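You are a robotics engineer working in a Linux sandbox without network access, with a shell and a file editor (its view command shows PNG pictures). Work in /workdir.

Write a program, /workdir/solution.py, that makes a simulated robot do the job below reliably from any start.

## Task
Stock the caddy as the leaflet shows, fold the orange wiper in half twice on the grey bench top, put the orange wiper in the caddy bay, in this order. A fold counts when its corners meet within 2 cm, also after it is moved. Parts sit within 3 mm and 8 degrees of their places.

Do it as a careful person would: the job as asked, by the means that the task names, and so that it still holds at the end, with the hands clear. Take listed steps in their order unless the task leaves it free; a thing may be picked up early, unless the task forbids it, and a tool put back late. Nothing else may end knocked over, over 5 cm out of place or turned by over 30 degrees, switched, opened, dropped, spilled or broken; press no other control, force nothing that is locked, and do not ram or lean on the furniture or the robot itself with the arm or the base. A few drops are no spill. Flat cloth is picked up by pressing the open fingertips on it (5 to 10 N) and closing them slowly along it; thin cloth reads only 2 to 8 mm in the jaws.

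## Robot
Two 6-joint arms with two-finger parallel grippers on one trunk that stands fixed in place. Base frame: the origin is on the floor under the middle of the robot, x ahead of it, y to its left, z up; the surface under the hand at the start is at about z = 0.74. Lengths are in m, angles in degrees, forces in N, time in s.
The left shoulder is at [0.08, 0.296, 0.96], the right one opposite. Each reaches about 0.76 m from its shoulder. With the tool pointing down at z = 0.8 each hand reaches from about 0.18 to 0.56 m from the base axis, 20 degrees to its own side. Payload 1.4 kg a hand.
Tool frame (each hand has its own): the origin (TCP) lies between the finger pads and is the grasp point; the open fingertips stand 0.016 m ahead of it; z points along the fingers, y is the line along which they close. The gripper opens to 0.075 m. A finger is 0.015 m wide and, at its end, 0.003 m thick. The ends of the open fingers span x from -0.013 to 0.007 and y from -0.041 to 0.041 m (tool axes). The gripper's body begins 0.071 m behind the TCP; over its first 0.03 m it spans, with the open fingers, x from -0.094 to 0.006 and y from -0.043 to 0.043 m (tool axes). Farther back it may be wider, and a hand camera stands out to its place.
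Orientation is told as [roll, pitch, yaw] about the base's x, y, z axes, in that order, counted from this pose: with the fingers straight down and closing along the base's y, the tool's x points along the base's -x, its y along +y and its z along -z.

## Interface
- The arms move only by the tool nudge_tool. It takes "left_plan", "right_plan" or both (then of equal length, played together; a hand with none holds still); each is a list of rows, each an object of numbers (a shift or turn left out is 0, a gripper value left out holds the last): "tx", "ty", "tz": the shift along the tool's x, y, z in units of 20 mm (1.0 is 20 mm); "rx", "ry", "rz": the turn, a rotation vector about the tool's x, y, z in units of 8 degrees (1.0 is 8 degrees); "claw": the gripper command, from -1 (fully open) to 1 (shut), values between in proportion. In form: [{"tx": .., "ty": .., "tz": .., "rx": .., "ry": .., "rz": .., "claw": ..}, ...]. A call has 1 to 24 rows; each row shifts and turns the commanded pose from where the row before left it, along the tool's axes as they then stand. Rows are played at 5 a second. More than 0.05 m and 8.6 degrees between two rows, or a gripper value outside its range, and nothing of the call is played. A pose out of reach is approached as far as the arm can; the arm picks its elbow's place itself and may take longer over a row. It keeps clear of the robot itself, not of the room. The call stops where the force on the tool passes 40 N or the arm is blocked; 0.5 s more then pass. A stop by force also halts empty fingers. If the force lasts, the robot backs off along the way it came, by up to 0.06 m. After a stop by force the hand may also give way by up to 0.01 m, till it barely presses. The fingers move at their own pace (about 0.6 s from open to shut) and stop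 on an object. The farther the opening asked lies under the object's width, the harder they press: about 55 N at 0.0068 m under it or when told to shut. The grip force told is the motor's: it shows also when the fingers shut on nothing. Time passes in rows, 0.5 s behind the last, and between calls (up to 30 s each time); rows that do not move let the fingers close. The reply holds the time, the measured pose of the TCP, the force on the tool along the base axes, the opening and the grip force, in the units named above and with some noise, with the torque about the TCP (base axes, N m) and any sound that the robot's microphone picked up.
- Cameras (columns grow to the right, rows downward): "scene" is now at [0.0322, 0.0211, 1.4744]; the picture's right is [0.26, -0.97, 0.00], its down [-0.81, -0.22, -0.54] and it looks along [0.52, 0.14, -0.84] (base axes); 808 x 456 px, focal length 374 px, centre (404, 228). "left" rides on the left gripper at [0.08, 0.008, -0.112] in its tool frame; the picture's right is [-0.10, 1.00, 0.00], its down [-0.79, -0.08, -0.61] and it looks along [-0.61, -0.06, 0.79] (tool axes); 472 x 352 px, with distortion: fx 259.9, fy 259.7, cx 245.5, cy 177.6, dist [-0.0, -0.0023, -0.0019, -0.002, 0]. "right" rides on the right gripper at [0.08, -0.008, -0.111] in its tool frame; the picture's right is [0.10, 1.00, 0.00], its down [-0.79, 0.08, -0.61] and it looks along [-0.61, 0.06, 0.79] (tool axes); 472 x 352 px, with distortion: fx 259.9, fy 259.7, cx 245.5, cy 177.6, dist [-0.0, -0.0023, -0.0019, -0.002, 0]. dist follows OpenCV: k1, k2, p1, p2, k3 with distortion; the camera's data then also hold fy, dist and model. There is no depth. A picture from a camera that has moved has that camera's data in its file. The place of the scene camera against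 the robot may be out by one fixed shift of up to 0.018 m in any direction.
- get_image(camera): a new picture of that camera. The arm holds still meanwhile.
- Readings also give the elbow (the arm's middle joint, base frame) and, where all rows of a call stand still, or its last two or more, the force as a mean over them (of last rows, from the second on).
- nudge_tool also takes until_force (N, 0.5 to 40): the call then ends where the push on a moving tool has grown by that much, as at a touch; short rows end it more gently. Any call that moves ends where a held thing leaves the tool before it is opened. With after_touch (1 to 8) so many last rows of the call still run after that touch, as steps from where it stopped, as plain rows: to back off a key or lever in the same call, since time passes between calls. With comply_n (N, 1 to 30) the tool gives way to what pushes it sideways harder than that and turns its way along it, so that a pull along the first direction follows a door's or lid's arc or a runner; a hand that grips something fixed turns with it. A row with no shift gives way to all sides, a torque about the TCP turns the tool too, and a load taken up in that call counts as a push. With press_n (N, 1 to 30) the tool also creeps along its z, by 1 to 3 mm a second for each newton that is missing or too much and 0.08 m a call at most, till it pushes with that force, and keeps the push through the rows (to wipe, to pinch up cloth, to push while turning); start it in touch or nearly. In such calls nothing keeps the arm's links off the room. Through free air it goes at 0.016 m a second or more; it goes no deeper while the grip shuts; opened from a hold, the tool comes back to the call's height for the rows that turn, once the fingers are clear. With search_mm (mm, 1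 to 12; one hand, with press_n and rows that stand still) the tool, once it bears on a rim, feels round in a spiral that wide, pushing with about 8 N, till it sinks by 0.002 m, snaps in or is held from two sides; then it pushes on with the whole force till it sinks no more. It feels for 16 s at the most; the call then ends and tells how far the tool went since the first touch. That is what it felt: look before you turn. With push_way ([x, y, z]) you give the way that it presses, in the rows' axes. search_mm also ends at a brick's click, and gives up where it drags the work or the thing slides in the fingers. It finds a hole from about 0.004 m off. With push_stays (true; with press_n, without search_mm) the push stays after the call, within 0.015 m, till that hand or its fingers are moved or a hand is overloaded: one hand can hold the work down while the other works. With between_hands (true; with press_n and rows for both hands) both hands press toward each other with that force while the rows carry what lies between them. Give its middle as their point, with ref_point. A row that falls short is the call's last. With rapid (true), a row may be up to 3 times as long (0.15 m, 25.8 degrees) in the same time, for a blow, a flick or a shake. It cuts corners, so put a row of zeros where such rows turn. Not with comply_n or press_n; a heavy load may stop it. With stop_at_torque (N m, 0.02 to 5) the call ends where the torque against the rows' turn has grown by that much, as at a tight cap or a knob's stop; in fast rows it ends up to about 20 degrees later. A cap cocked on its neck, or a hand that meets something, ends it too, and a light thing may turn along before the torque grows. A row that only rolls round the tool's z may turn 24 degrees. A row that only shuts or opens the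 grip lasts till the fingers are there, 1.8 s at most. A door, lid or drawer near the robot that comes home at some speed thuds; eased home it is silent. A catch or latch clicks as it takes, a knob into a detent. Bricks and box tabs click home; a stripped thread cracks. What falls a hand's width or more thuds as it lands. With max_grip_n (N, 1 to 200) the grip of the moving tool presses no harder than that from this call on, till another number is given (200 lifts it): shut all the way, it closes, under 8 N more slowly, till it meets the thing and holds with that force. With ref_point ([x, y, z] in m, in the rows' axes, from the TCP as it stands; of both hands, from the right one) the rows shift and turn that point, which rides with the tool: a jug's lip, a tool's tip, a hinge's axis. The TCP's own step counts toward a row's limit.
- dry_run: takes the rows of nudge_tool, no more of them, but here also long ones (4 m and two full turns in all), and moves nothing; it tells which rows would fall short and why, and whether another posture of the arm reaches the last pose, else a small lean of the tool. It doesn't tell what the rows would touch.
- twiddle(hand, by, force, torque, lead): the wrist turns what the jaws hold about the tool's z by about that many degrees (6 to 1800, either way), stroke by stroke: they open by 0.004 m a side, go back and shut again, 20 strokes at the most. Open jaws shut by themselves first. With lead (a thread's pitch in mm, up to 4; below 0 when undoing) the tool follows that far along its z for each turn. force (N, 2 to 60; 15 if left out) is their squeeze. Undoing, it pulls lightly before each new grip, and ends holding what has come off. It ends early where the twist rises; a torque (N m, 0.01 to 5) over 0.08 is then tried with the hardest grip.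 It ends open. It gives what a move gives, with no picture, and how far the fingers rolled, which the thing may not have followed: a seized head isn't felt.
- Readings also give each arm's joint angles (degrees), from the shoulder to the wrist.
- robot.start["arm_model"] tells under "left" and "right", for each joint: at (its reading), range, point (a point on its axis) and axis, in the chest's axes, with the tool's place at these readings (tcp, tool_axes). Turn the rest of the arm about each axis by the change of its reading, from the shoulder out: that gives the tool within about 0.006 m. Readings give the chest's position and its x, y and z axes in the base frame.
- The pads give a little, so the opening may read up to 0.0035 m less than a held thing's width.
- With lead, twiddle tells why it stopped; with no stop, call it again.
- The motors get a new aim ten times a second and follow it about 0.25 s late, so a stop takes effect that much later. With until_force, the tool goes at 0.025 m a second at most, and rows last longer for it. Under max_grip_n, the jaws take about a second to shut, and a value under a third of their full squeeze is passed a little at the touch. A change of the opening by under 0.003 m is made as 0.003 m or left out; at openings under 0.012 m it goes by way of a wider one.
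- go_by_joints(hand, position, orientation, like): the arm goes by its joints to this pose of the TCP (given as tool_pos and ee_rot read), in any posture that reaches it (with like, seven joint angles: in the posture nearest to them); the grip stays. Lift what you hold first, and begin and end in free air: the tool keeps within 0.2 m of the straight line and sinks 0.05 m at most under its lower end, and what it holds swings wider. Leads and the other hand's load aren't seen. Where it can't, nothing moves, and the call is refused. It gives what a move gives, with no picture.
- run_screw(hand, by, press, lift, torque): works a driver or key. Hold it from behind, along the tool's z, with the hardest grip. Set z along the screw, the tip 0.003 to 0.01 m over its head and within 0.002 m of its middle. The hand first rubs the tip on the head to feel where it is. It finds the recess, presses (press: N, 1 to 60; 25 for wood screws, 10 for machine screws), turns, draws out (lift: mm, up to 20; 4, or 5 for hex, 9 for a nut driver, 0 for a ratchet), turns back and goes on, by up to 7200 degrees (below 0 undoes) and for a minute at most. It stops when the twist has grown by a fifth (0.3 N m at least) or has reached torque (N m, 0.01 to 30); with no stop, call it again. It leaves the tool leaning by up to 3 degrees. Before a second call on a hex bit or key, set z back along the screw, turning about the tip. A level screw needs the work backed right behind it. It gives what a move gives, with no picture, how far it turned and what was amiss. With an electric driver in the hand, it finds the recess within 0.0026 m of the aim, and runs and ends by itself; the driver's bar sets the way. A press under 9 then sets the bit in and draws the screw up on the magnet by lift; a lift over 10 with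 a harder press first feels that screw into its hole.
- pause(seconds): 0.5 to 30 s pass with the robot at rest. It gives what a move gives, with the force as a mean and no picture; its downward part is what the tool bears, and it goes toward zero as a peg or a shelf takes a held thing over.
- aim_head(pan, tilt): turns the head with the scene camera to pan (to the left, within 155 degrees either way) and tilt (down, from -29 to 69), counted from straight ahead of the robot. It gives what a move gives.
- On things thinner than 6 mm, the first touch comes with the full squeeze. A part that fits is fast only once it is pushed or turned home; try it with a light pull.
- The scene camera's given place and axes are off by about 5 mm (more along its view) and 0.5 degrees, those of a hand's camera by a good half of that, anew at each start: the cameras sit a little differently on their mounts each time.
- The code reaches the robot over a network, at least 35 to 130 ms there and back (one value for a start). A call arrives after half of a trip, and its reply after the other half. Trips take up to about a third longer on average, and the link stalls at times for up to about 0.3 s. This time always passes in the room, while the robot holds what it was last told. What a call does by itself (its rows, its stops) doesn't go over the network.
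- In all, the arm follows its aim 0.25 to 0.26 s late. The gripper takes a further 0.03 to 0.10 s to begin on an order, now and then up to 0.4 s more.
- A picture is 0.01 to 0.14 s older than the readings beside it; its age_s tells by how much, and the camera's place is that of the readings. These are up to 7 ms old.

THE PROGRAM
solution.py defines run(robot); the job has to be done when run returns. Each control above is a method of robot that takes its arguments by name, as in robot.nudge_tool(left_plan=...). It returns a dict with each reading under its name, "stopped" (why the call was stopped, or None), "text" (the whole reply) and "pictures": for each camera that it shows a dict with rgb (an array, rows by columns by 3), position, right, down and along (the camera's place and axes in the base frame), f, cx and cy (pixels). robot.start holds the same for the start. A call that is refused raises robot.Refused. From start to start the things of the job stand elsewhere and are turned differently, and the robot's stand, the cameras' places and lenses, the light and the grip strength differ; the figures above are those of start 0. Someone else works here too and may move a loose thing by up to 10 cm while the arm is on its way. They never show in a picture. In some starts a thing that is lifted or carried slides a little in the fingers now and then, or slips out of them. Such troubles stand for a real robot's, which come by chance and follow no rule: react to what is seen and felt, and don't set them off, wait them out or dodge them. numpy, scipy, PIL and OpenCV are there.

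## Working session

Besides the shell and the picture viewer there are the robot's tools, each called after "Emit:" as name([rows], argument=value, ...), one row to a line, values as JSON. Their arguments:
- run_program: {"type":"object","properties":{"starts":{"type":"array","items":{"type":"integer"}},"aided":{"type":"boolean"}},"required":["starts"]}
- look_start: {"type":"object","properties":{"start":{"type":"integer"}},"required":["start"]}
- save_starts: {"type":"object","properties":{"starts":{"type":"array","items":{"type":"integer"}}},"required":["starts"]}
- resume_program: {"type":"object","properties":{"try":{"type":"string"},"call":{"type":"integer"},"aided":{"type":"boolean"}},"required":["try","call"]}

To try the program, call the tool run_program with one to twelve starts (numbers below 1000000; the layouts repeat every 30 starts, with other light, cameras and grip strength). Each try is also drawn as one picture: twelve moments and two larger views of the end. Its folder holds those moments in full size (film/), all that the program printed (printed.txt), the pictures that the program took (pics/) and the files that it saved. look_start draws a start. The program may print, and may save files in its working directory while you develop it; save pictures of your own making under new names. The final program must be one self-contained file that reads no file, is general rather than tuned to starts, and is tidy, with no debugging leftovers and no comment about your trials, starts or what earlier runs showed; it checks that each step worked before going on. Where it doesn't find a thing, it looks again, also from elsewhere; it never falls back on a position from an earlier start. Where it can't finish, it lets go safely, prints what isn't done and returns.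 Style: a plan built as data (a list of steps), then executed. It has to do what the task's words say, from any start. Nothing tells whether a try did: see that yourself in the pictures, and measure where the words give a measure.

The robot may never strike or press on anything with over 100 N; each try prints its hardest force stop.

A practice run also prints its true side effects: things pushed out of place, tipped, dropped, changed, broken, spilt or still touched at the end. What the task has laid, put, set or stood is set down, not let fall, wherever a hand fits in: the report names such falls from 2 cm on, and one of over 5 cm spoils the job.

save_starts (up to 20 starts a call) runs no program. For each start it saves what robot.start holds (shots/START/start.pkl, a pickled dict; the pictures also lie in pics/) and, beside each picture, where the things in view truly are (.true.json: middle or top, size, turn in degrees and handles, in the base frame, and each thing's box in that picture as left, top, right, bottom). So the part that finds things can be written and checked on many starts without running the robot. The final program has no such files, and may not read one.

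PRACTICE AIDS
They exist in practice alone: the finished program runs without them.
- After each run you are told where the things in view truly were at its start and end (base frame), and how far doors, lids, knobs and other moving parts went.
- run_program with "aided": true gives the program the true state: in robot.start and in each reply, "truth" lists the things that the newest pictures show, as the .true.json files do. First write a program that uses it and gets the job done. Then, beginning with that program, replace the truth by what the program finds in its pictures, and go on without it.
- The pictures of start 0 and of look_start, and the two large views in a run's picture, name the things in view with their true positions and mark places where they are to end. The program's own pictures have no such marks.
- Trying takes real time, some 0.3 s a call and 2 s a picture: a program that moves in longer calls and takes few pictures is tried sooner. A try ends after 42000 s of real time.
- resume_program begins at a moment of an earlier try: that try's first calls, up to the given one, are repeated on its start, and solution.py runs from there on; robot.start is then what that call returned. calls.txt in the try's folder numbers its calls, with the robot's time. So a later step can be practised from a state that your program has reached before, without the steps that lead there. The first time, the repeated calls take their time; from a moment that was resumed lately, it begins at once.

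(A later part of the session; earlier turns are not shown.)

View /workdir/view/v.png

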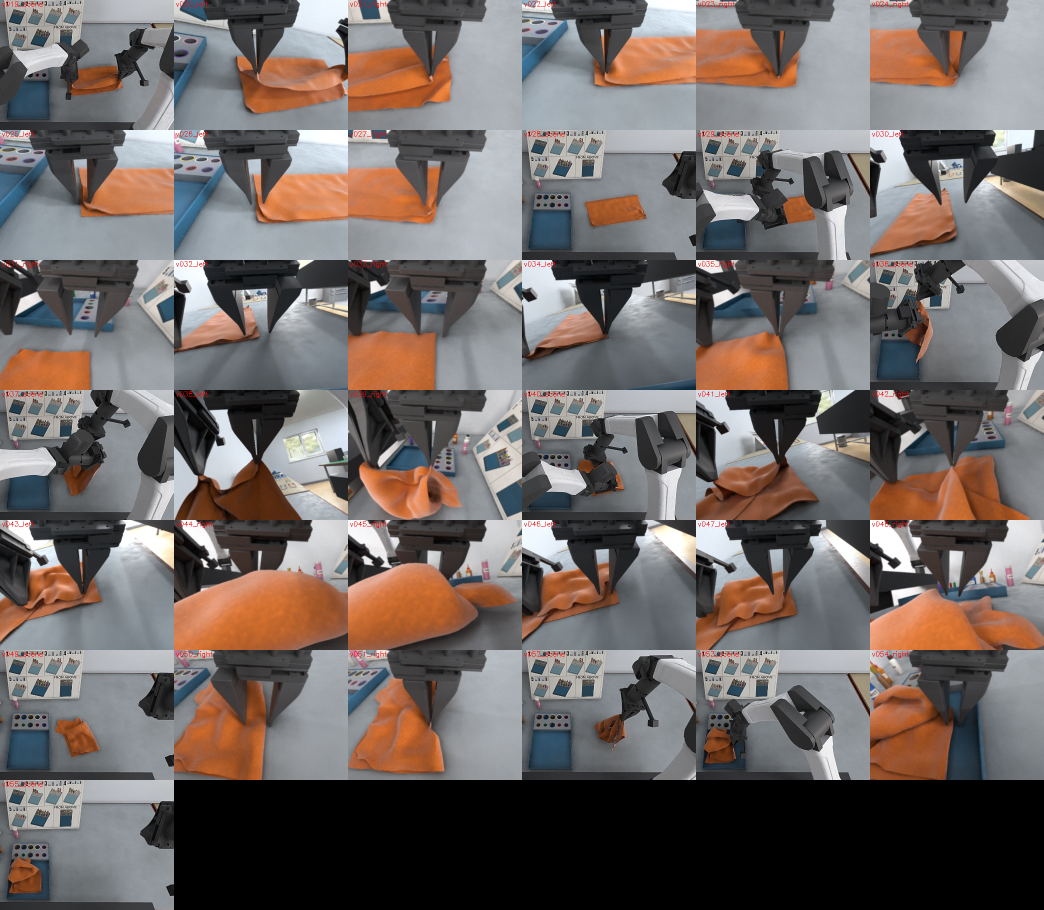

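```bash
cd /workdir/dev; cat > c21.py <<'E'
def run(robot):
    rig,caddy=dev_setup(robot,park=False); rig.look('scene'); room=dev_room(caddy); room.parts={}; W('base')
    for k in range(6):
        rig.take(robot.pause(seconds=0.5)); rig.look('scene'); W('wait')
    t=tips(rig); lead_wiper(rig,room,{h:line(t[h],t[h]+[0.28,0,0.03],5) for h in SIDE},{h:tool_axes(0,50) for h in SIDE})
    for k in range(4):
        rig.take(robot.pause(seconds=0.5)); rig.look('scene'); W('fwd')
    rig.look_round()
    dbg('span',stretch(rig,0.29)); rig.take(robot.pause(seconds=1)); rig.look_round(); W('taut')
E
python3 build.py c21.py 25
```

```text
(no output)
```

Emit:
resume_program(try="052_start25", call=132, aided=true)

```text
start 25: the program ran to its end; ended at 263 s after 32 calls; force stops 0; side effects: press wiper is still touched; picture: runs/053_start25/film.png
truly, at the start (base frame, m): oil bottle middle [0.507, 0.265, 0.784], turned -85.0 degrees; spirit bottle middle [0.41, 0.229, 0.778], turned -69.0 degrees; grease pot middle [0.462, 0.385, 0.764], turned 4.0 degrees; polish bottle middle [0.58, 0.252, 0.774], turned -128.0 degrees; swab tube middle [0.555, 0.142, 0.78], turned 46.0 degrees; brass brush middle [0.453, 0.217, 0.781], turned -90.0 degrees; go gauge middle [0.301, 0.254, 0.773], turned -85.0 degrees; loupe middle [0.197, 0.29, 0.761], turned 62.0 degrees; no-go gauge middle [0.254, 0.328, 0.773], turned -67.0 degrees; bristle brush middle [0.225, 0.215, 0.781], turned -93.0 degrees; orange wiper middle [0.373, -0.197, 0.763], its own corners [[0.375, -0.222, 0.741], [0.304, -0.263, 0.741], [0.411, -0.177, 0.748], [0.425, -0.092, 0.741]], 23% lying open; grey bench top top [0.498, -0.16, 0.74], turned -90.0 degrees; caddy bay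 top [0.298, 0.055, 0.744], turned -90.0 degrees; care caddy middle [0.348, 0.055, 0.752], turned -90.0 degrees; leaflet middle [0.707, -0.02, 0.873], turned -88.0 degrees
truly, at the end (base frame, m): loupe middle [0.197, 0.29, 0.761], turned 62.0 degrees; bristle brush middle [0.225, 0.215, 0.781], turned -93.0 degrees; orange wiper middle [0.505, -0.261, 0.982], its own corners [[0.49, -0.123, 0.838], [0.486, -0.121, 1.081], [0.473, -0.384, 1.07], [0.519, -0.403, 0.862]], 12% lying open; grey bench top top [0.498, -0.16, 0.74], turned -90.0 degrees; caddy bay top [0.298, 0.055, 0.744], turned -90.0 degrees; leaflet middle [0.707, -0.02, 0.873], turned -88.0 degrees; care caddy middle [0.348, 0.055, 0.752], turned -90.0 degrees
```

```bash
cd /workdir/dev; X='track\|seen\|chosen\|flat\|spread\|touch' C=190 ./L.sh 053_start25 3 1 11
```

```text
[c1 t240.9] wiper base [[0.217, -0.133, 0.781], [0.204, -0.115, 1.045], [0.196, -0.357, 1.056], [0.216, -0.403, 0.833]] 0.18 1.069 sides [0.275 0.265 0.242 0.229]
[c3 t242.1] wiper wait [[0.223, -0.132, 0.781], [0.204, -0.115, 1.046], [0.196, -0.357, 1.056], [0.226, -0.404, 0.832]] 0.19 1.069 sides [0.277 0.266 0.242 0.231]
[c5 t243.2] wiper wait [[0.225, -0.131, 0.78], [0.204, -0.115, 1.046], [0.196, -0.357, 1.056], [0.233, -0.405, 0.832]] 0.19 1.069 sides [0.279 0.267 0.242 0.232]
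[c7 t244.3] wiper wait [[0.224, -0.131, 0.781], [0.204, -0.115, 1.046], [0.196, -0.357, 1.056], [0.237, -0.405, 0.832]] 0.19 1.069 sides [0.279 0.266 0.242 0.233]
[c9 t245.5] wiper wait [[0.226, -0.131, 0.78], [0.204, -0.115, 1.046], [0.196, -0.357, 1.056], [0.237, -0.405, 0.832]] 0.19 1.069 sides [0.279 0.267 0.242 0.233]
[c11 t246.6] wiper wait [[0.227, -0.131, 0.78], [0.204, -0.115, 1.046], [0.196, -0.357, 1.056], [0.236, -0.405, 0.832]] 0.19 1.069 sides [0.279 0.267 0.242 0.233]
[c13 t247.8] wiper wait [[0.227, -0.131, 0.78], [0.204, -0.115, 1.046], [0.196, -0.357, 1.056], [0.237, -0.405, 0.832]] 0.19 1.069 sides [0.279 0.267 0.242 0.233]
[c16 t252.9] wiper fwd [[0.47, -0.117, 0.838], [0.485, -0.116, 1.08], [0.472, -0.363, 1.075], [0.52, -0.391, 0.868]] 0.15 1.103 sides [0.28  0.242 0.247 0.214]
[c18 t254.0] wiper fwd [[0.466, -0.118, 0.838], [0.485, -0.116, 1.08], [0.472, -0.363, 1.075], [0.517, -0.391, 0.868]] 0.15 1.104 sides [0.279 0.243 0.247 0.214]
[c20 t255.2] wiper fwd [[0.467, -0.118, 0.838], [0.486, -0.116, 1.08], [0.472, -0.363, 1.075], [0.517, -0.392, 0.868]] 0.15 1.104 sides [0.28  0.243 0.247 0.214]
[c22 t256.3] wiper fwd [[0.468, -0.118, 0.838], [0.486, -0.116, 1.08], [0.472, -0.363, 1.075], [0.518, -0.392, 0.868]] 0.15 1.104 sides [0.28  0.243 0.247 0.214]
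[c25 t256.3] span 0.2469 0.1
[c26 t258.1] span 0.2578 0.3
[c27 t259.7] span 0.2627 1.9
[c28 t261.3] span 0.2665 4.1
[c28 t261.3] span 0.266473653009482
[c32 t262.9] wiper taut [[0.49, -0.123, 0.838], [0.486, -0.121, 1.081], [0.473, -0.384, 1.07], [0.519, -0.403, 0.862]] 0.12 1.101 sides [0.283 0.243 0.264 0.214]
```

View /workdir/view/v.png

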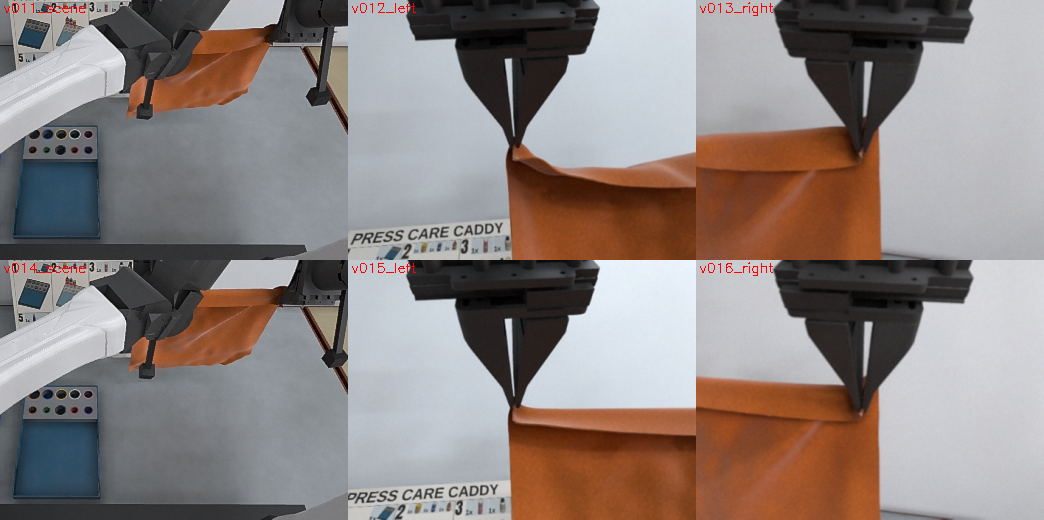

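```bash
cd /workdir/dev; cat c3.py | cut -c1-220; grep -n "^def " old_wiper3.py old_handling.py old_wiper2.py| cut -c1-150; python3 - <<'E'
import json,glob,numpy as np
for s in range(0,30,3):
    t={x['name']:x for x in json.load(open(f'../shots/{s}/pics/000_scene.true.json'))['things']}
    w=t.get('orange wiper')
    if w: print(s,np.round(w['centre'],2),np.round(w['size'],2),np.round(np.array(w['own_corners']),2).tolist())
E
```

```text
def present(rig,mid,heads):
    t=tips(rig,SIDE); m0=(t['left']+t['right'])/2; d0=t['left']-t['right']; span=np.linalg.norm(d0)
    S=np.linspace(0,1,7)[1:,None]; M=m0+(mid-m0)*np.c_[S**2,S**2,S]; D=unit(unit(d0)*(1-S)+S*[0,1,0])*(span-0.025)
    carry_wiper(rig,{'left':M+D/2,'right':M-D/2},{h:np.linspace(tool_heading(rig.arms[h].pose),heads[h],7)[1:] for h in SIDE},step=0.03,lean=30)
    dbg('span0',span)
    for k in range(10):
        t=tips(rig,SIDE); L,R=rig.arms['left'],rig.arms['right']; lag=(L.command-L.read)[1,3]-(R.command-R.read)[1,3]
        dbg('span',np.linalg.norm(t['left']-t['right']).round(4),'lag',lag.round(4),L.force[1],R.force[1],L.opening,R.opening)
        if R.force[1]-L.force[1]>4.5: break
        rig.play({h:[shifted(a.command,[0,0.007*SIDE[h],0])] for h,a in rig.arms.items()},rest=2)
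    rig.look('scene'); W('taut')
    return np.linalg.norm(t['left']-t['right'])-0.012
def run(robot):
    rig,caddy=dev_setup(robot); cx,cy=caddy[:2,3]; front=cx-0.19
    o=Outline(rig.look('scene'))
    sc=o.sharpness()+(o.points-o.middle)@level(180)*4; p=o.points[sc.argmax()]
    if not pinch(rig,{'right':pinching('right',o,p,[0,60])}): dbg('MISSED'); return
    arm=rig.arms['right']; start=tip_of(arm.pose); top=np.array([max(front+0.12,0.34),cy-0.13,1.19]); S=np.linspace(0,1,6)[1:,None]
    carry_wiper(rig,{'right':start+(top-start)*np.c_[S**2,S**2,S]},{'right':np.linspace(tool_heading(arm.pose),20,6)[1:]},step=0.035)
    rig.swing({'left':tool_pose(at_height(top,0.95)+[0,0.25,0],-80,45)}); v=rig.look('left'); ray=lowest_ray(v,top)
    f=unit(at_height(top-v.eye,0)); low=v.eye+ray*((top-v.eye)@f)/(ray@f); L=top[2]-low[2]; dbg('length',L); W()
    rig.swing({'left':park_pose('left')})
    a=at_height(top,BENCH_Z+L+0.01); b=at_height(top,BENCH_Z+0.05)-[0,L+0.10,0]; S=np.linspace(0,1,9)[:,None]
    carry_wiper(rig,{'right':a+(b-a)*S},{'right':20},lean=20)
    o=Outline(rig.look('scene')); W('tail'); p=o.farthest(90)
    if not pinch(rig,{'left':pinching('left',o,p,[-50])}): dbg('MISSED'); return
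    heads={'left':-70,'right':50}; xe=max(front+0.0,0.24); yl=cy-0.15
    for k in range(3):
        t=tips(rig,SIDE); s=np.linalg.norm(t['left']-t['right'])
        s=present(rig,np.array([0.45,yl-s/2,1.05]),heads)
        top=np.array([min(xe+0.33,0.61),yl,1.02]); end=np.array([xe,yl,BENCH_Z+0.045]); S=np.linspace(0,1,8)[:,None]; tr=top+(end-top)*S
        carry_wiper(rig,{'left':tr[:1],'right':tr[:1]-[0,s,0]},heads,rest=3,lean=40)
        carry_wiper(rig,{'left':tr[1:],'right':tr[1:]-[0,s,0]},heads,lean=40)
        o=Outline(rig.look('scene')); W('laid %.2f'%(o.area/.09))
        if s<0.28 and o.area>0.06: break
        let_go(rig,['right']); rig.swing({'right':park_pose('right')}); o=Outline(rig.look('scene'))
        a=tip_of(rig.arms['left'].pose); off=o.points-a; far=np.linalg.norm(off,axis=1)>0.22
        hd=heading_of(off[far]).max(); e=o.farthest(hd+35); L=np.linalg.norm(e-a); dbg('apex',a,'end',e,L,hd)
        if not pinch(rig,{'right':pinching('right',o,e,[hd+90])}): dbg('MISSED'); return
old_wiper3.py:8:def wiper_cover(view):
old_wiper3.py:35:def line_through(points):
old_wiper3.py:126:def taking(start, turn, end):
old_wiper3.py:131:def tip_of(pose):
old_wiper3.py:136:def tips(rig, hands=SIDE):
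old_wiper3.py:140:def pinch_poses(room, hand, pinch):
old_wiper3.py:152:def pinches_along(place, way, opening=PINCH_OPENING):
old_wiper3.py:157:def pinches_near(outline, point, way, inset=0.008):
old_wiper3.py:182:def choose_holds(room, candidates, motion):
old_wiper3.py:197:def touch_down(rig, poses):
old_wiper3.py:207:def take_holds(rig, room, holds, adjust, hover=0.04):
old_wiper3.py:229:def lead_wiper(rig, room, tracks, ends=None, step=0.025, **options):
old_wiper3.py:242:def line(start, end, count):
old_wiper3.py:246:def raise_wiper(rig, room, tops, ends):
old_wiper3.py:260:def stretch(rig):
old_wiper3.py:274:def lay_wiper(rig, room, ends, toward, length, drag=0.08, taut=False):
old_wiper3.py:288:def let_go(rig, room, hands, opening=0.03):
old_handling.py:46:def taking(start, turn, end):
old_handling.py:51:def tips(rig, hands=SIDE):
old_handling.py:55:def holds_for(room, hand, pinch):
old_handling.py:68:def choose_holds(room, pinches):
old_handling.py:79:def hover_over(rig, room, holds, height):
old_handling.py:83:def close_on(rig, holds):
old_handling.py:109:def lead_wiper(rig, room, tracks, ends=None, step=0.025, **options):
old_handling.py:122:def line(start, end, count):
old_handling.py:126:def raise_wiper(rig, room, tops, axes):
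old_handling.py:140:def stretch(rig, longest):
old_handling.py:153:def lay_wiper(rig, room, lasts, axes, toward, length, drag, taut=None):
old_handling.py:164:def release(rig, room, outward, stroke=0.03):
old_handling.py:176:def park(rig, room, hands=SIDE):
old_wiper2.py:8:def wiper_cover(view):
old_wiper2.py:77:def tip_of(pose):
old_wiper2.py:82:def pinch_poses(room, hand, pinch):
old_wiper2.py:93:def pinches_near(outline, corner, toward, inset=0.008, opening=None):
old_wiper2.py:109:def choose_pinches(room, candidates, motion=None):
old_wiper2.py:127:def touch_down(rig, poses):
old_wiper2.py:137:def offset_seen(view, hand, outline, near):
old_wiper2.py:156:def take_pinches(rig, room, outline, choice, force=8):
old_wiper2.py:173:def tips(rig, hands=SIDE):
old_wiper2.py:177:def lead_wiper(rig, room, tracks, ends=None, step=0.025, **options):
old_wiper2.py:190:def let_go(rig, room, hands, opening=0.03):Traceback (most recent call last):
  File "<stdin>", line 5, in <module>
KeyError: 'size'
```

```bash
cd /workdir/dev; sed -n 152,181p old_wiper3.py; sed -n 274,300p old_wiper3.py; cat src/20_view.py | sed -n 1,200p; cat > heaps.py <<'E'
from lib import *
import pickle,json
ims=[]
for s in range(0,30):
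    st=pickle.load(open(f'../shots/{s}/start.pkl','rb')); v=View(st['pictures']['scene'])
    t={x['name']:x for x in json.load(open(f'../shots/{s}/pics/000_scene.true.json'))['things']}
    w=t.get('orange wiper')
    if not w: continue
    c=np.array(w['centre']); ch=Chart(c[:2]-0.16,c[:2]+0.16,0.002)
    im=v.sample(v.project(ch.points(0.745)),v.rgb).astype(np.uint8)
    im=np.ascontiguousarray(im[...,::-1])
    for k,p in enumerate(w['own_corners']):
        i=((np.array(p[:2])-(c[:2]-0.16))/0.002).astype(int); cv2.circle(im,(int(i[1]),int(i[0])),2,(0,255,0) if k%2 else (255,0,0),-1)
    im=np.ascontiguousarray(im[::-1,::-1]); cv2.putText(im,str(s),(2,12),0,0.4,(0,0,255)); ims.append(im[:160,:160])
while len(ims)%6: ims.append(ims[0]*0)
cv2.imwrite('../view/v.png',np.vstack([np.hstack(ims[i:i+6]) for i in range(0,len(ims),6)]))
E
python3 heaps.py
```

```text
def pinches_along(place, way, opening=PINCH_OPENING):
    """Both pinches at a place whose jaws close along a direction."""
    return [Pinch(place, heading_of(way) + turn, opening) for turn in (-90, 90)]


def pinches_near(outline, point, way, inset=0.008):
    """For each heading the pinch nearest to a point that has both fingertips on the cloth.

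    Those cost least that close along the given direction.
    """
    places = Chart(point - 0.06, point + 0.06, 0.002).points(WIPER_Z).reshape(-1, 3)
    pinches = []
    for heading in heading_of(way) + np.arange(-180, 180, 7.5):
        apart = level(heading + 90) * (PINCH_OPENING / 2 + 0.0015)
        inside = np.minimum(*(WIPER_CHART.read(outline.depth, places + side * apart) for side in (-1, 1)))
        costs = np.linalg.norm(places - point, axis=1) + 5 * np.maximum(inset - inside, 0)
        pinches.append(Pinch(places[costs.argmin()], heading, cost=costs.min() / 0.01 + 6 - 6 * abs(unit(apart) @ unit(way))))
    return pinches


@dataclass
class Hold:
    """A hand's pinch, its pose for taking it and its pose for laying the cloth down."""

    pinch: Pinch
    start: np.ndarray
    end: np.ndarray
    cost: float


def lay_wiper(rig, room, ends, toward, length, drag=0.08, taut=False):
    """Let the held cloth hang free, then draw it toward a heading while it sinks onto the bench."""
    lasts = {hand: tip_of(pose) for hand, pose in ends.items()}
    rise = (length + 0.02) * UP - (length + drag) * level(toward)
    raise_wiper(rig, room, {hand: last + rise for hand, last in lasts.items()}, ends)
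    if taut:
        across = lasts["left"] - lasts["right"]
        wider = unit(across) * stretch(rig) - across
        lasts = {hand: last + SIDE[hand] * wider / 2 for hand, last in lasts.items()}
    rig.look('scene'); W('hanging')  #dbg
    lead_wiper(rig, room, {hand: line(last + rise, last + 0.02 * UP, 8) for hand, last in lasts.items()}, ends)
    return {hand: shifted(pose, lasts[hand] - tip_of(pose)) for hand, pose in ends.items()}


def let_go(rig, room, hands, opening=0.03):
    rig.play({hand: [rig.arms[hand].command] for hand in hands}, opening=opening, rest=1)
    travel(rig, room, {hand: park_pose(hand) for hand in hands})


# ---------------------------------------------------------------- pictures


class View:
    """A picture without lens distortion, and the pose of its camera."""

    def __init__(self, picture):
        self.focal = np.array([picture["f"], picture.get("fy", picture["f"])])
        self.centre = np.array([picture["cx"], picture["cy"]])
        self.rgb = picture["rgb"].astype(np.float32)
        if "dist" in picture:
            matrix = np.r_[np.c_[np.diag(self.focal), self.centre], [UP]]
            maps = cv2.initUndistortRectifyMap(matrix, np.asarray(picture["dist"], float), None, matrix,
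                                               self.rgb.shape[1::-1], cv2.CV_32FC1)
            self.rgb = cv2.remap(self.rgb, *maps, cv2.INTER_LINEAR, borderMode=cv2.BORDER_REPLICATE)
        axes = np.stack([picture["right"], picture["down"], picture["along"]], 1)
        self.given = self.pose = pose_of(picture["position"], Rotation.from_matrix(axes).as_matrix())
        self.read = self.slack = self.tool = self.opening = None
        self.arms_in_view = []

    @property
    def eye(self):
        return self.pose[:3, 3]

    @cached_property
    def smooth(self):
        return blurred(self.rgb, 0.7)

    def project(self, points, pose=None):
        pose = self.pose if pose is None else pose
        local = (np.asarray(points) - pose[:3, 3]) @ pose[:3, :3]
        return local[..., :2] / np.maximum(local[..., 2:], 1e-3) * self.focal + self.centre

    def rays(self, pixels):
        flat = (np.asarray(pixels, float) - self.centre) / self.focal
        return unit(np.concatenate([flat, np.ones_like(flat[..., :1])], -1) @ self.pose[:3, :3].T)

    def on_plane(self, pixels, z):
        rays = self.rays(pixels)
        return self.eye + rays * (z - self.eye[2]) / np.minimum(rays[..., 2:], -1e-3)

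    def inside(self, pixels, border=2):
        return ((pixels >= border) & (pixels < np.array(self.rgb.shape[1::-1]) - 1 - border)).all(-1)

    def hidden(self, points):
        """Which points an arm may hide, other than the one that carries the camera."""
        rays, hidden = unit(points - self.eye), np.zeros(points.shape[:-1], bool)
        for middles, radii in self.arms_in_view:
            ahead = rays @ (middles - self.eye).T
            aside = ((middles - self.eye) ** 2).sum(1) - ahead**2
            hidden |= ((aside < (1.3 * radii + 0.005) ** 2) & (ahead > 0)
                       & (ahead < np.linalg.norm(points - self.eye, axis=-1, keepdims=True))).any(-1)
        return hidden

    def sample(self, pixels, image=None):
        image = self.rgb if image is None else image
        places = pixels.reshape(-1, pixels.shape[-2], 2).astype(np.float32)
        values = cv2.remap(image, places, None, cv2.INTER_LINEAR, borderMode=cv2.BORDER_REPLICATE)
        return values.reshape(pixels.shape[:-1] + image.shape[2:])


class Chart:
    """A level grid of cells; rows run along the base's x, columns along its y."""

    def __init__(self, low, high, cell):
        self.low, self.cell = np.array(low[:2], float), cell
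        self.shape = tuple(np.ceil((np.array(high[:2]) - self.low) / cell).astype(int) + 1)

    def points(self, z):
        places = self.place(np.moveaxis(np.indices(self.shape), 0, -1))
        return np.concatenate([places, np.full(self.shape + (1,), z)], -1)

    def place(self, cells):
        return self.low + np.asarray(cells) * self.cell

    def cells(self, points):
        return (np.asarray(points)[..., :2] - self.low) / self.cell

    def read(self, values, points, outside=0.0):
        cells = np.moveaxis(self.cells(points), -1, 0)
        return ndimage.map_coordinates(values.astype(float), cells, order=1, cval=outside)


def blurred(image, sigma):
    return cv2.GaussianBlur(image.astype(np.float32), (0, 0), sigma)


def tint(rgb):
    """Colour without brightness."""
    logs = np.log(np.asarray(rgb, np.float32) + 20)
    return logs - logs.mean(-1, keepdims=True)


def largest_patch(mask, within=True):
    """The patch of a mask that has most cells within another."""
    labels = ndimage.label(mask)[0]
    counts = np.bincount(labels[mask & within], minlength=1)
    return mask & (labels == counts.argmax())


def peaks(scores, places):
    """Where each row of scores is highest, between the evenly spaced places; how high; if inside."""
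    best = np.clip(scores.argmax(1), 1, len(places) - 2)
    before, top, after = (scores[np.arange(len(best)), best + k] for k in (-1, 0, 1))
    share = np.clip((before - after) / np.minimum(2 * (before - 2 * top + after), -1e-6), -1, 1)
    return places[best] + share * (places[1] - places[0]), top, (top >= before) & (top >= after)


def image_normals(view, points, tangents, pose=None):
    """Pixels of points on a curve and the curve's unit normals in the picture."""
    pixels = view.project(points, pose)
    along = view.project(points + 1e-4 * tangents, pose) - pixels
    return pixels, unit(np.stack([along[..., 1], -along[..., 0]], -1))
```

View /workdir/view/v.png

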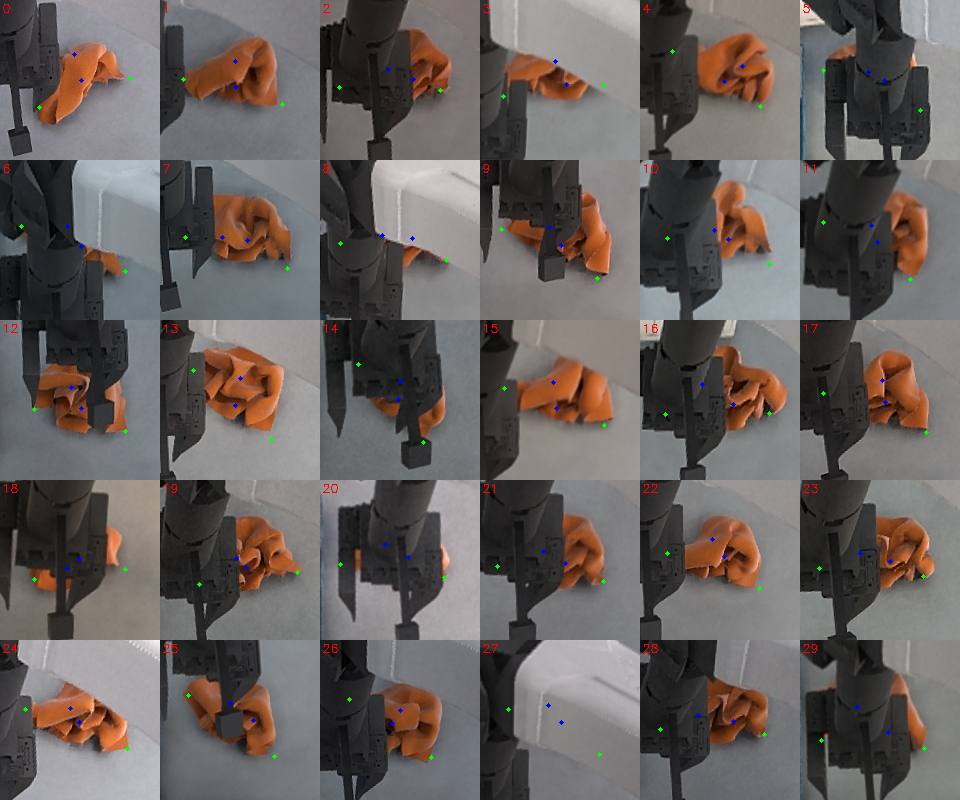

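```bash
cd /workdir/dev; python3 - <<'E'
s=open('src/10_arm.py').read()
s=s.replace('''    def glide(self, ways, step=0.038, opening=None, **options):
        """Take hands through equally many poses as read, in steps of a length."""''','''    def glide(self, ways, step=0.038, jaws=None, **options):
        """Take hands through equally many poses as read, in steps of a length; jaws tells their openings."""''')
s=s.replace("openings = {hand: [opening] * len(poses) for hand, poses in fine.items() if opening is not None}","openings = {hand: [opening] * len(fine[hand]) for hand, opening in (jaws or {}).items()}")
open('src/10_arm.py','w').write(s)
s=open('src/40_room.py').read()
s=s.replace("def plan_tracks(rig, room, wishes, free_end=True, opening=0.0, berth=0.0):","def plan_tracks(rig, room, wishes, free_end, jaws, berth):").replace("max(rig.arms[hand].opening, opening)","max(rig.arms[hand].opening, jaws.get(hand, 0))").replace('options.get("opening") or 0.0','options.get("jaws", {})')
open('src/40_room.py','w').write(s)
s=open('src/62_handling.py').read()
s=s.replace('''    def moved(self, motion):
        turn = motion''','''    @property
    def opening(self):
        return 2 * np.linalg.norm(self.draw)

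    def moved(self, motion):
        turn = motion''')
s=s.replace('''    def pose(self, opening=PINCH_OPENING, steepest=0.24):
        """The hand's pose at an opening, rolled so that the first fingertip stays on the bench."""
        pinch, stack = self.pinch, self.pinch.plies * PLY
        roll = min((stack - 0.0008) / max(opening, 0.001), steepest) if pinch.plies else 0
''','''    def pose(self, shut=0.0, steepest=0.24):
        """The hand's pose when it has shut by a share, rolled so that the first fingertip stays on the bench."""
        pinch, stack = self.pinch, self.pinch.plies * PLY
        roll = min((stack - SQUASH) / max(pinch.opening * (1 - shut), 0.001), steepest) if pinch.plies else 0
''').replace("pinch.draw * (1 - opening / PINCH_OPENING)","pinch.draw * shut").replace("self.pose(0, 0.08","self.pose(1, 0.08").replace("balls_at(hand, hold.pose(0))","balls_at(hand, hold.resting)")
s=s.replace("PLY, EMPTY = 0.002, 0.0005","PLY, SQUASH, EMPTY = 0.002, 0.0008, 0.0005").replace("enumerate((PINCH_OPENING, PINCH_OPENING, IRON_OPENING))","enumerate((pinch.opening, pinch.opening, IRON_OPENING))")
s=s.replace("for hand, hold in holds.items()}, opening=PINCH_OPENING)","for hand, hold in holds.items()},\n           jaws={hand: hold.pinch.opening for hand, hold in holds.items()})")
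a=s.index("    for _ in range(3):\n        first = max"); b=s.index("    [rig.look(hand) for hand in holds]; dbg('closed'")
s=s[:a]+'''    for _ in range(3):
        count = int(max(rig.arms[hand].opening for hand in holds) / 0.0035) + 1
        openings = {hand: line(rig.arms[hand].opening, 0, count) for hand in holds}
        ways = {hand: [shifted(hold.pose(1 - each / hold.pinch.opening), misses[hand]) for each in openings[hand]]
                for hand, hold in holds.items()}
        forces = {hand: [weights[hand] * (min(0.55, 30 * each) * unit(hold.pinch.draw) - UP) for each in openings[hand]]
                  for hand, hold in holds.items()}
        if not rig.press(ways, forces, openings, rest=2):
            break
'''+s[b:]
s=s.replace('''    openings = np.r_[0.006, 0.012, np.full(8, IRON_OPENING)]
    runs = np.r_[0, 0, np.linspace(0, pinch.stroke, 6), pinch.stroke, pinch.stroke] + openings / 2
''','''    runs = np.r_[0, 0, np.arange(0, pinch.stroke, 0.004), pinch.stroke, pinch.stroke]
    openings = np.r_[0.006, 0.012, np.full(len(runs) - 2, IRON_OPENING)]
''').replace("-pinch.way * run - UP * abs(pose[2, 1]) * opening / 2)","-pinch.way * run - (pinch.way + UP * abs(pose[2, 1])) * opening / 2)").replace("[LIGHT_TOUCH] * 9 + [weight]","[LIGHT_TOUCH] * len(way[1:]) + [weight]")
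open('src/62_handling.py','w').write(s)
s=open('src/66_folding.py').read()
a=s.index("    def clips(self"); b=s.index("    def seen_in")
s=s[:a]+'''    def clips(self, hand, plies, depth):
        """Pinches that take the side edge next to a corner, this deep into the cloth."""
        pin = self.corners[hand] + (depth, CLIP_INSET) @ self.ways[hand]
        ways = {turn: level(turn)[:2] @ self.ways[hand] for turn in range(-20, 21, 10)}
        return [clip(pin, way, depth, plies, (turn / 12) ** 2) for turn, way in ways.items()]

'''+s[b:]
s=s.replace("CLIP_PIN = np.array([0.023, 0.012])","CLIP_INSET, SHALLOW, DEEP = 0.012, 0.023, 0.046")
s=s.replace('''@dataclass
class Hem:''','''def clip(pin, way, depth, plies, cost=0.0):
    """The pinch whose inner finger stands on a pin, that deep inside an edge of the cloth."""
    draw = way * (depth + 0.013) / 2
    return Pinch(pin - draw, way, draw, plies, depth - 0.006, cost)


@dataclass
class Hem:''')
s=s.replace("{hand: hem.clips(hand, plies) for hand in SIDE}, {hand","{hand: hem.clips(hand, plies, depths[hand]) for hand in SIDE},\n                         {hand").replace('''    holds = choose_holds(room, {hand: hem.clips''','''    depths = {"left": DEEP if plies > 1 else SHALLOW, "right": SHALLOW}
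    holds = choose_holds(room, {hand: hem.clips''')
s=s.replace("[Pinch(crease.middle + inward * (0.03 - PINCH_OPENING / 2), inward, inward * PINCH_OPENING / 2, 4, 0.012)]","[replace(clip(crease.middle + inward * DEEP, inward, DEEP, 4), stroke=0.025)]")
open('src/66_folding.py','w').write(s)
E
grep -n "opening=" src/*.py dbg.py| cut -c1-170
sed -n '155,159p' ../runs/052_start25/calls.txt
cat > c22.py <<'E'
def run(robot):
    rig,caddy=dev_setup(robot,park=False); rig.look('scene'); room=dev_room(caddy); room.parts={}
    o=survey(rig,'strip'); h=hem_toward(o,90,1); g=Hem.straight({k:c+0.07*h.inward for k,c in h.corners.items()},h.inward); fold_in_half(rig,room,h,2,g)
    o=survey(rig,'square'); lay_in_bay(rig,room,hem_toward(o,-90,-1)); survey(rig,'bay')
E
python3 build.py c22.py 25
```

```text
src/40_room.py:29:def balls_at(hand, pose, opening=0.04):
155 263.8 s get_image
156 269.2 s nudge_tool
157 269.2 s get_image
158 275.8 s nudge_tool
159 275.8 s get_image
```

Emit:
resume_program(try="052_start25", call=157, aided=true)

```text
start 25: the program ran to its end; ended at 298 s after 22 calls; force stops 0; side effects: press wiper is still touched; picture: runs/054_start25/film.png
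truly, at the start (base frame, m): oil bottle middle [0.507, 0.265, 0.784], turned -85.0 degrees; spirit bottle middle [0.41, 0.229, 0.778], turned -69.0 degrees; grease pot middle [0.462, 0.385, 0.764], turned 4.0 degrees; polish bottle middle [0.58, 0.252, 0.774], turned -128.0 degrees; swab tube middle [0.555, 0.142, 0.78], turned 46.0 degrees; brass brush middle [0.453, 0.217, 0.781], turned -90.0 degrees; go gauge middle [0.301, 0.254, 0.773], turned -85.0 degrees; loupe middle [0.197, 0.29, 0.761], turned 62.0 degrees; no-go gauge middle [0.254, 0.328, 0.773], turned -67.0 degrees; bristle brush middle [0.225, 0.215, 0.781], turned -93.0 degrees; orange wiper middle [0.373, -0.197, 0.763], its own corners [[0.375, -0.222, 0.741], [0.304, -0.263, 0.741], [0.411, -0.177, 0.748], [0.425, -0.092, 0.741]], 23% lying open; grey bench top top [0.498, -0.16, 0.74], turned -90.0 degrees; caddy bay top [0.298, 0.055, 0.744], turned -90.0 degrees; care caddy middle [0.348, 0.055, 0.752], turned -90.0 degrees; leaflet middle [0.707, -0.02, 0.873], turned -88.0 degrees
truly, at the end (base frame, m): oil bottle middle [0.507, 0.265, 0.784], turned -85.0 degrees; grease pot middle [0.462, 0.385, 0.764], turned 4.0 degrees; polish bottle middle [0.58, 0.252, 0.774], turned -128.0 degrees; swab tube middle [0.555, 0.142, 0.78], turned 46.0 degrees; orange wiper middle [0.399, -0.287, 0.834], its own corners [[0.368, -0.295, 0.945], [0.368, -0.309, 0.957], [0.29, -0.24, 0.741], [0.344, -0.204, 0.741]], 23% lying open; grey bench top top [0.498, -0.16, 0.74], turned -90.0 degrees; caddy bay top [0.298, 0.055, 0.744], turned -90.0 degrees; leaflet middle [0.707, -0.02, 0.873], turned -88.0 degrees; care caddy middle [0.348, 0.055, 0.752], turned -90.0 degrees
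```

```bash
cd /workdir/dev; X='track\|seen\|flat\|spread' C=170 ./L.sh 054_start25 6 0.5 3
```

```text
[c2 t269.2] strip 0.0438 [([0.35, -0.438], 91, [0.148, 0.292], 0.006), ([0.496, -0.426], 80, [0.308, 0.144], 0.003), ([0.448, -0.124], 90, [0.144, 0.304], 0.003), ([0.305
[c2 t269.2] wiper strip [[0.308, -0.144, 0.75], [0.317, -0.155, 0.744], [0.361, -0.426, 0.761], [0.354, -0.433, 0.745]] 0.51 0.761 sides [0.293 0.015 0.275 0.019]
[c2 t269.2] strip fold1 err [0.0154 0.0188] all 0.2927
[c2 t269.2] chosen 14.1 [(-82, 35, ([ 0.3228, -0.1525])), (-262, 30, ([ 0.4446, -0.1361]))]
[c6 t276.1] hem {'left': ([ 0.305 , -0.1416,  0.742 ]), 'right': ([ 0.4513, -0.1221,  0.742 ])} ['left', 'right']
[c10 t282.1] touch {'left': (([-0.1,  2.1, -0.6]), ([0. , 1.1, 7.6])), 'right': (([-0.9, -0.7, -2.5]), ([-0.3, -0.3,  6. ]))}
[c15 t286.7] closed [0.0019, 0.0027]
[c15 t286.7] wiper closed [[0.346, -0.143, 0.752], [0.347, -0.163, 0.754], [0.358, -0.417, 0.76], [0.352, -0.423, 0.745]] 0.47 0.766 sides [0.28  0.02  0.254 0.017]
[c16 t288.1] chosen 16.6 [(-77, 40, ([ 0.3326, -0.218 ])), (-265, 10, ([ 0.4525, -0.206 ]))]
[c18 t293.0] wiper hanging [[0.342, -0.1, 1.052], [0.343, -0.11, 1.069], [0.295, -0.069, 0.826], [0.318, -0.101, 0.79]] 0.1 1.083 sides [0.263 0.02  0.251 0.053]
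[c22 t297.4] hem {'left': ([ 0.3141, -0.2121,  0.742 ]), 'right': ([ 0.4573, -0.1929,  0.742 ])} []
[c22 t297.4] Traceback (most recent call last):
  File "solution.py", line 1885, in run
    try: _run(Rec(robot))
         ~~~~^^^^^^^^^^^^
  File "solution.py", line 1880, in run
    o=survey(rig,'strip'); h=hem_toward(o,90,1); g=Hem.straight({k:c+0.07*h.inward for k,c in h.corners.items()},h.inward); fold_in_half(rig,room,h,2,g)
                                                                                                                            ~~~~~~~~~~~~^^^^^^^^^^^^^^^^
  File "solution.py", line 1766, in fold_in_half
    goal = goal.target_in(rig.look_round(), 0.10)
  File "solution.py", line 1717, in target_in
```

View /workdir/view/v.png

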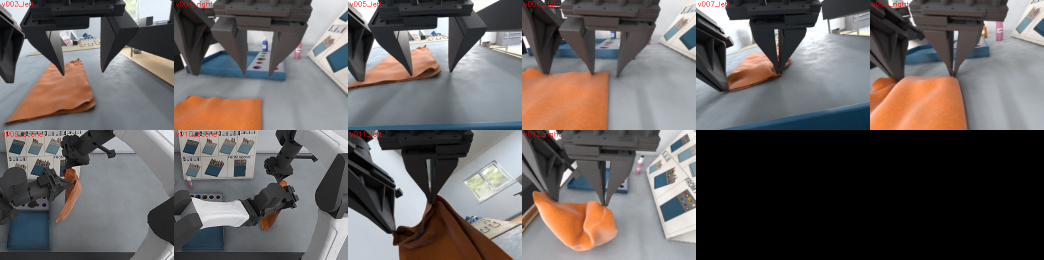

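```bash
cd /workdir/dev; cat > c23.py <<'E'
OFF=0.012
def run(robot):
    rig,caddy=dev_setup(robot,park=False); rig.look('scene'); room=dev_room(caddy); room.parts={}
    o=survey(rig,'strip'); a=hem_toward(o,90,1); b=hem_toward(o,-90,-1)
    back=unit(b.middle-a.middle)
    mid={h:(a.corners[h]+b.corners[h])/2+OFF*back for h in SIDE}; hem=Hem.straight(mid,back)
    dep={'left':DEEP,'right':SHALLOW}
    pins={h:[clip(mid[h]+dep[h]*hem.ways[h][0],level(t)[:2]@hem.ways[h],dep[h],2,(t/8)**2) for t in range(-20,21,10)] for h in SIDE}
    holds=choose_holds(room,pins); hover_over(rig,room,holds,0.04); holds=close_on(rig,holds)
    t=tips(rig); base={h:at_height(t[h],WIPER_Z) for h in SIDE}
    ends=choose_holds(room,{h:[holds[h].pinch.moved(pose_of(-0.15*back+0.004*UP))] for h in SIDE}); axes={h:e.resting[:3,:3] for h,e in ends.items()}
    lead_wiper(rig,room,{h:[base[h]+d*back+z*UP for d,z in ((0,0.06),(0.01,0.11),(0.03,0.16))] for h in SIDE},rest=2)
    rig.look('scene'); W('hanging')
    lead_wiper(rig,room,{h:[base[h]+d*back+z*UP for d,z in ((0.02,0.135),(-0.02,0.105),(-0.06,0.075),(-0.10,0.045),(-0.15,0.018))] for h in SIDE},axes,step=0.02)
    rig.look_round(); FE('laid')
    set_down(rig,ends); park(rig,room); survey(rig,'square')
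E
python3 build.py c23.py 25
```

```text
(no output)
```

Emit:
resume_program(try="052_start25", call=157, aided=true)

```text
start 25: the program ran to its end; ended at 286 s after 12 calls; force stops 0; side effects: press wiper is still touched; picture: runs/055_start25/film.png
truly, at the start (base frame, m): oil bottle middle [0.507, 0.265, 0.784], turned -85.0 degrees; spirit bottle middle [0.41, 0.229, 0.778], turned -69.0 degrees; grease pot middle [0.462, 0.385, 0.764], turned 4.0 degrees; polish bottle middle [0.58, 0.252, 0.774], turned -128.0 degrees; swab tube middle [0.555, 0.142, 0.78], turned 46.0 degrees; brass brush middle [0.453, 0.217, 0.781], turned -90.0 degrees; go gauge middle [0.301, 0.254, 0.773], turned -85.0 degrees; loupe middle [0.197, 0.29, 0.761], turned 62.0 degrees; no-go gauge middle [0.254, 0.328, 0.773], turned -67.0 degrees; bristle brush middle [0.225, 0.215, 0.781], turned -93.0 degrees; orange wiper middle [0.373, -0.197, 0.763], its own corners [[0.375, -0.222, 0.741], [0.304, -0.263, 0.741], [0.411, -0.177, 0.748], [0.425, -0.092, 0.741]], 23% lying open; grey bench top top [0.498, -0.16, 0.74], turned -90.0 degrees; caddy bay top [0.298, 0.055, 0.744], turned -90.0 degrees; care caddy middle [0.348, 0.055, 0.752], turned -90.0 degrees; leaflet middle [0.707, -0.02, 0.873], turned -88.0 degrees
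truly, at the end (base frame, m): oil bottle middle [0.507, 0.265, 0.784], turned -85.0 degrees; spirit bottle middle [0.41, 0.229, 0.778], turned -69.0 degrees; grease pot middle [0.462, 0.385, 0.764], turned 4.0 degrees; polish bottle middle [0.58, 0.252, 0.774], turned -128.0 degrees; swab tube middle [0.555, 0.142, 0.78], turned 46.0 degrees; brass brush middle [0.453, 0.217, 0.781], turned -90.0 degrees; go gauge middle [0.301, 0.254, 0.773], turned -85.0 degrees; no-go gauge middle [0.254, 0.328, 0.773], turned -67.0 degrees; orange wiper middle [0.398, -0.283, 0.746], its own corners [[0.305, -0.155, 0.746], [0.314, -0.161, 0.745], [0.346, -0.426, 0.75], [0.352, -0.428, 0.745]], 46% lying open; grey bench top top [0.498, -0.16, 0.74], turned -90.0 degrees; care caddy middle [0.348, 0.055, 0.752], turned -90.0 degrees; leaflet middle [0.707, -0.02, 0.873], turned -88.0 degrees
```

```bash
cd /workdir/dev; X='track\|seen\|flat\|spread' C=170 ./L.sh 055_start25 5 0.6 2
```

```text
[c2 t269.2] strip 0.0438 [([0.35, -0.438], 91, [0.148, 0.292], 0.006), ([0.496, -0.426], 80, [0.308, 0.144], 0.003), ([0.448, -0.124], 90, [0.144, 0.304], 0.003), ([0.305
[c2 t269.2] wiper strip [[0.308, -0.144, 0.75], [0.317, -0.155, 0.744], [0.361, -0.426, 0.761], [0.354, -0.433, 0.745]] 0.51 0.761 sides [0.293 0.015 0.275 0.019]
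[c2 t269.2] strip fold1 err [0.0154 0.0188] all 0.2927
[c2 t269.2] chosen 21.8 [(-84, 50, ([ 0.3457, -0.3003])), (-84, 0, ([ 0.4691, -0.2871]))]
[c6 t279.5] touch {'left': (([-1.8, -0.5, -0.4]), ([ 1.2, -0.1,  4.4])), 'right': (([-1.7, -1.1, -2.2]), ([-0.3,  0.1,  3.9]))}
[c11 t284.1] closed [0.0022, 0.0]
[c11 t284.1] wiper closed [[0.304, -0.155, 0.742], [0.314, -0.162, 0.743], [0.346, -0.426, 0.751], [0.352, -0.428, 0.745]] 0.45 0.764 sides [0.277 0.012 0.266 0.009]
[c12 t285.7] Traceback (most recent call last):
  File "solution.py", line 1897, in run
    try: _run(Rec(robot))
         ~~~~^^^^^^^^^^^^
  File "solution.py", line 1886, in run
    holds=choose_holds(room,pins); hover_over(rig,room,holds,0.04); holds=close_on(rig,holds)
                                                                          ~~~~~~~~^^^^^^^^^^^
  File "solution.py", line 1566, in close_on
    raise Trouble("the fingers did not catch the wiper")
<run_path>.Trouble: the fingers did not catch the wiper
```

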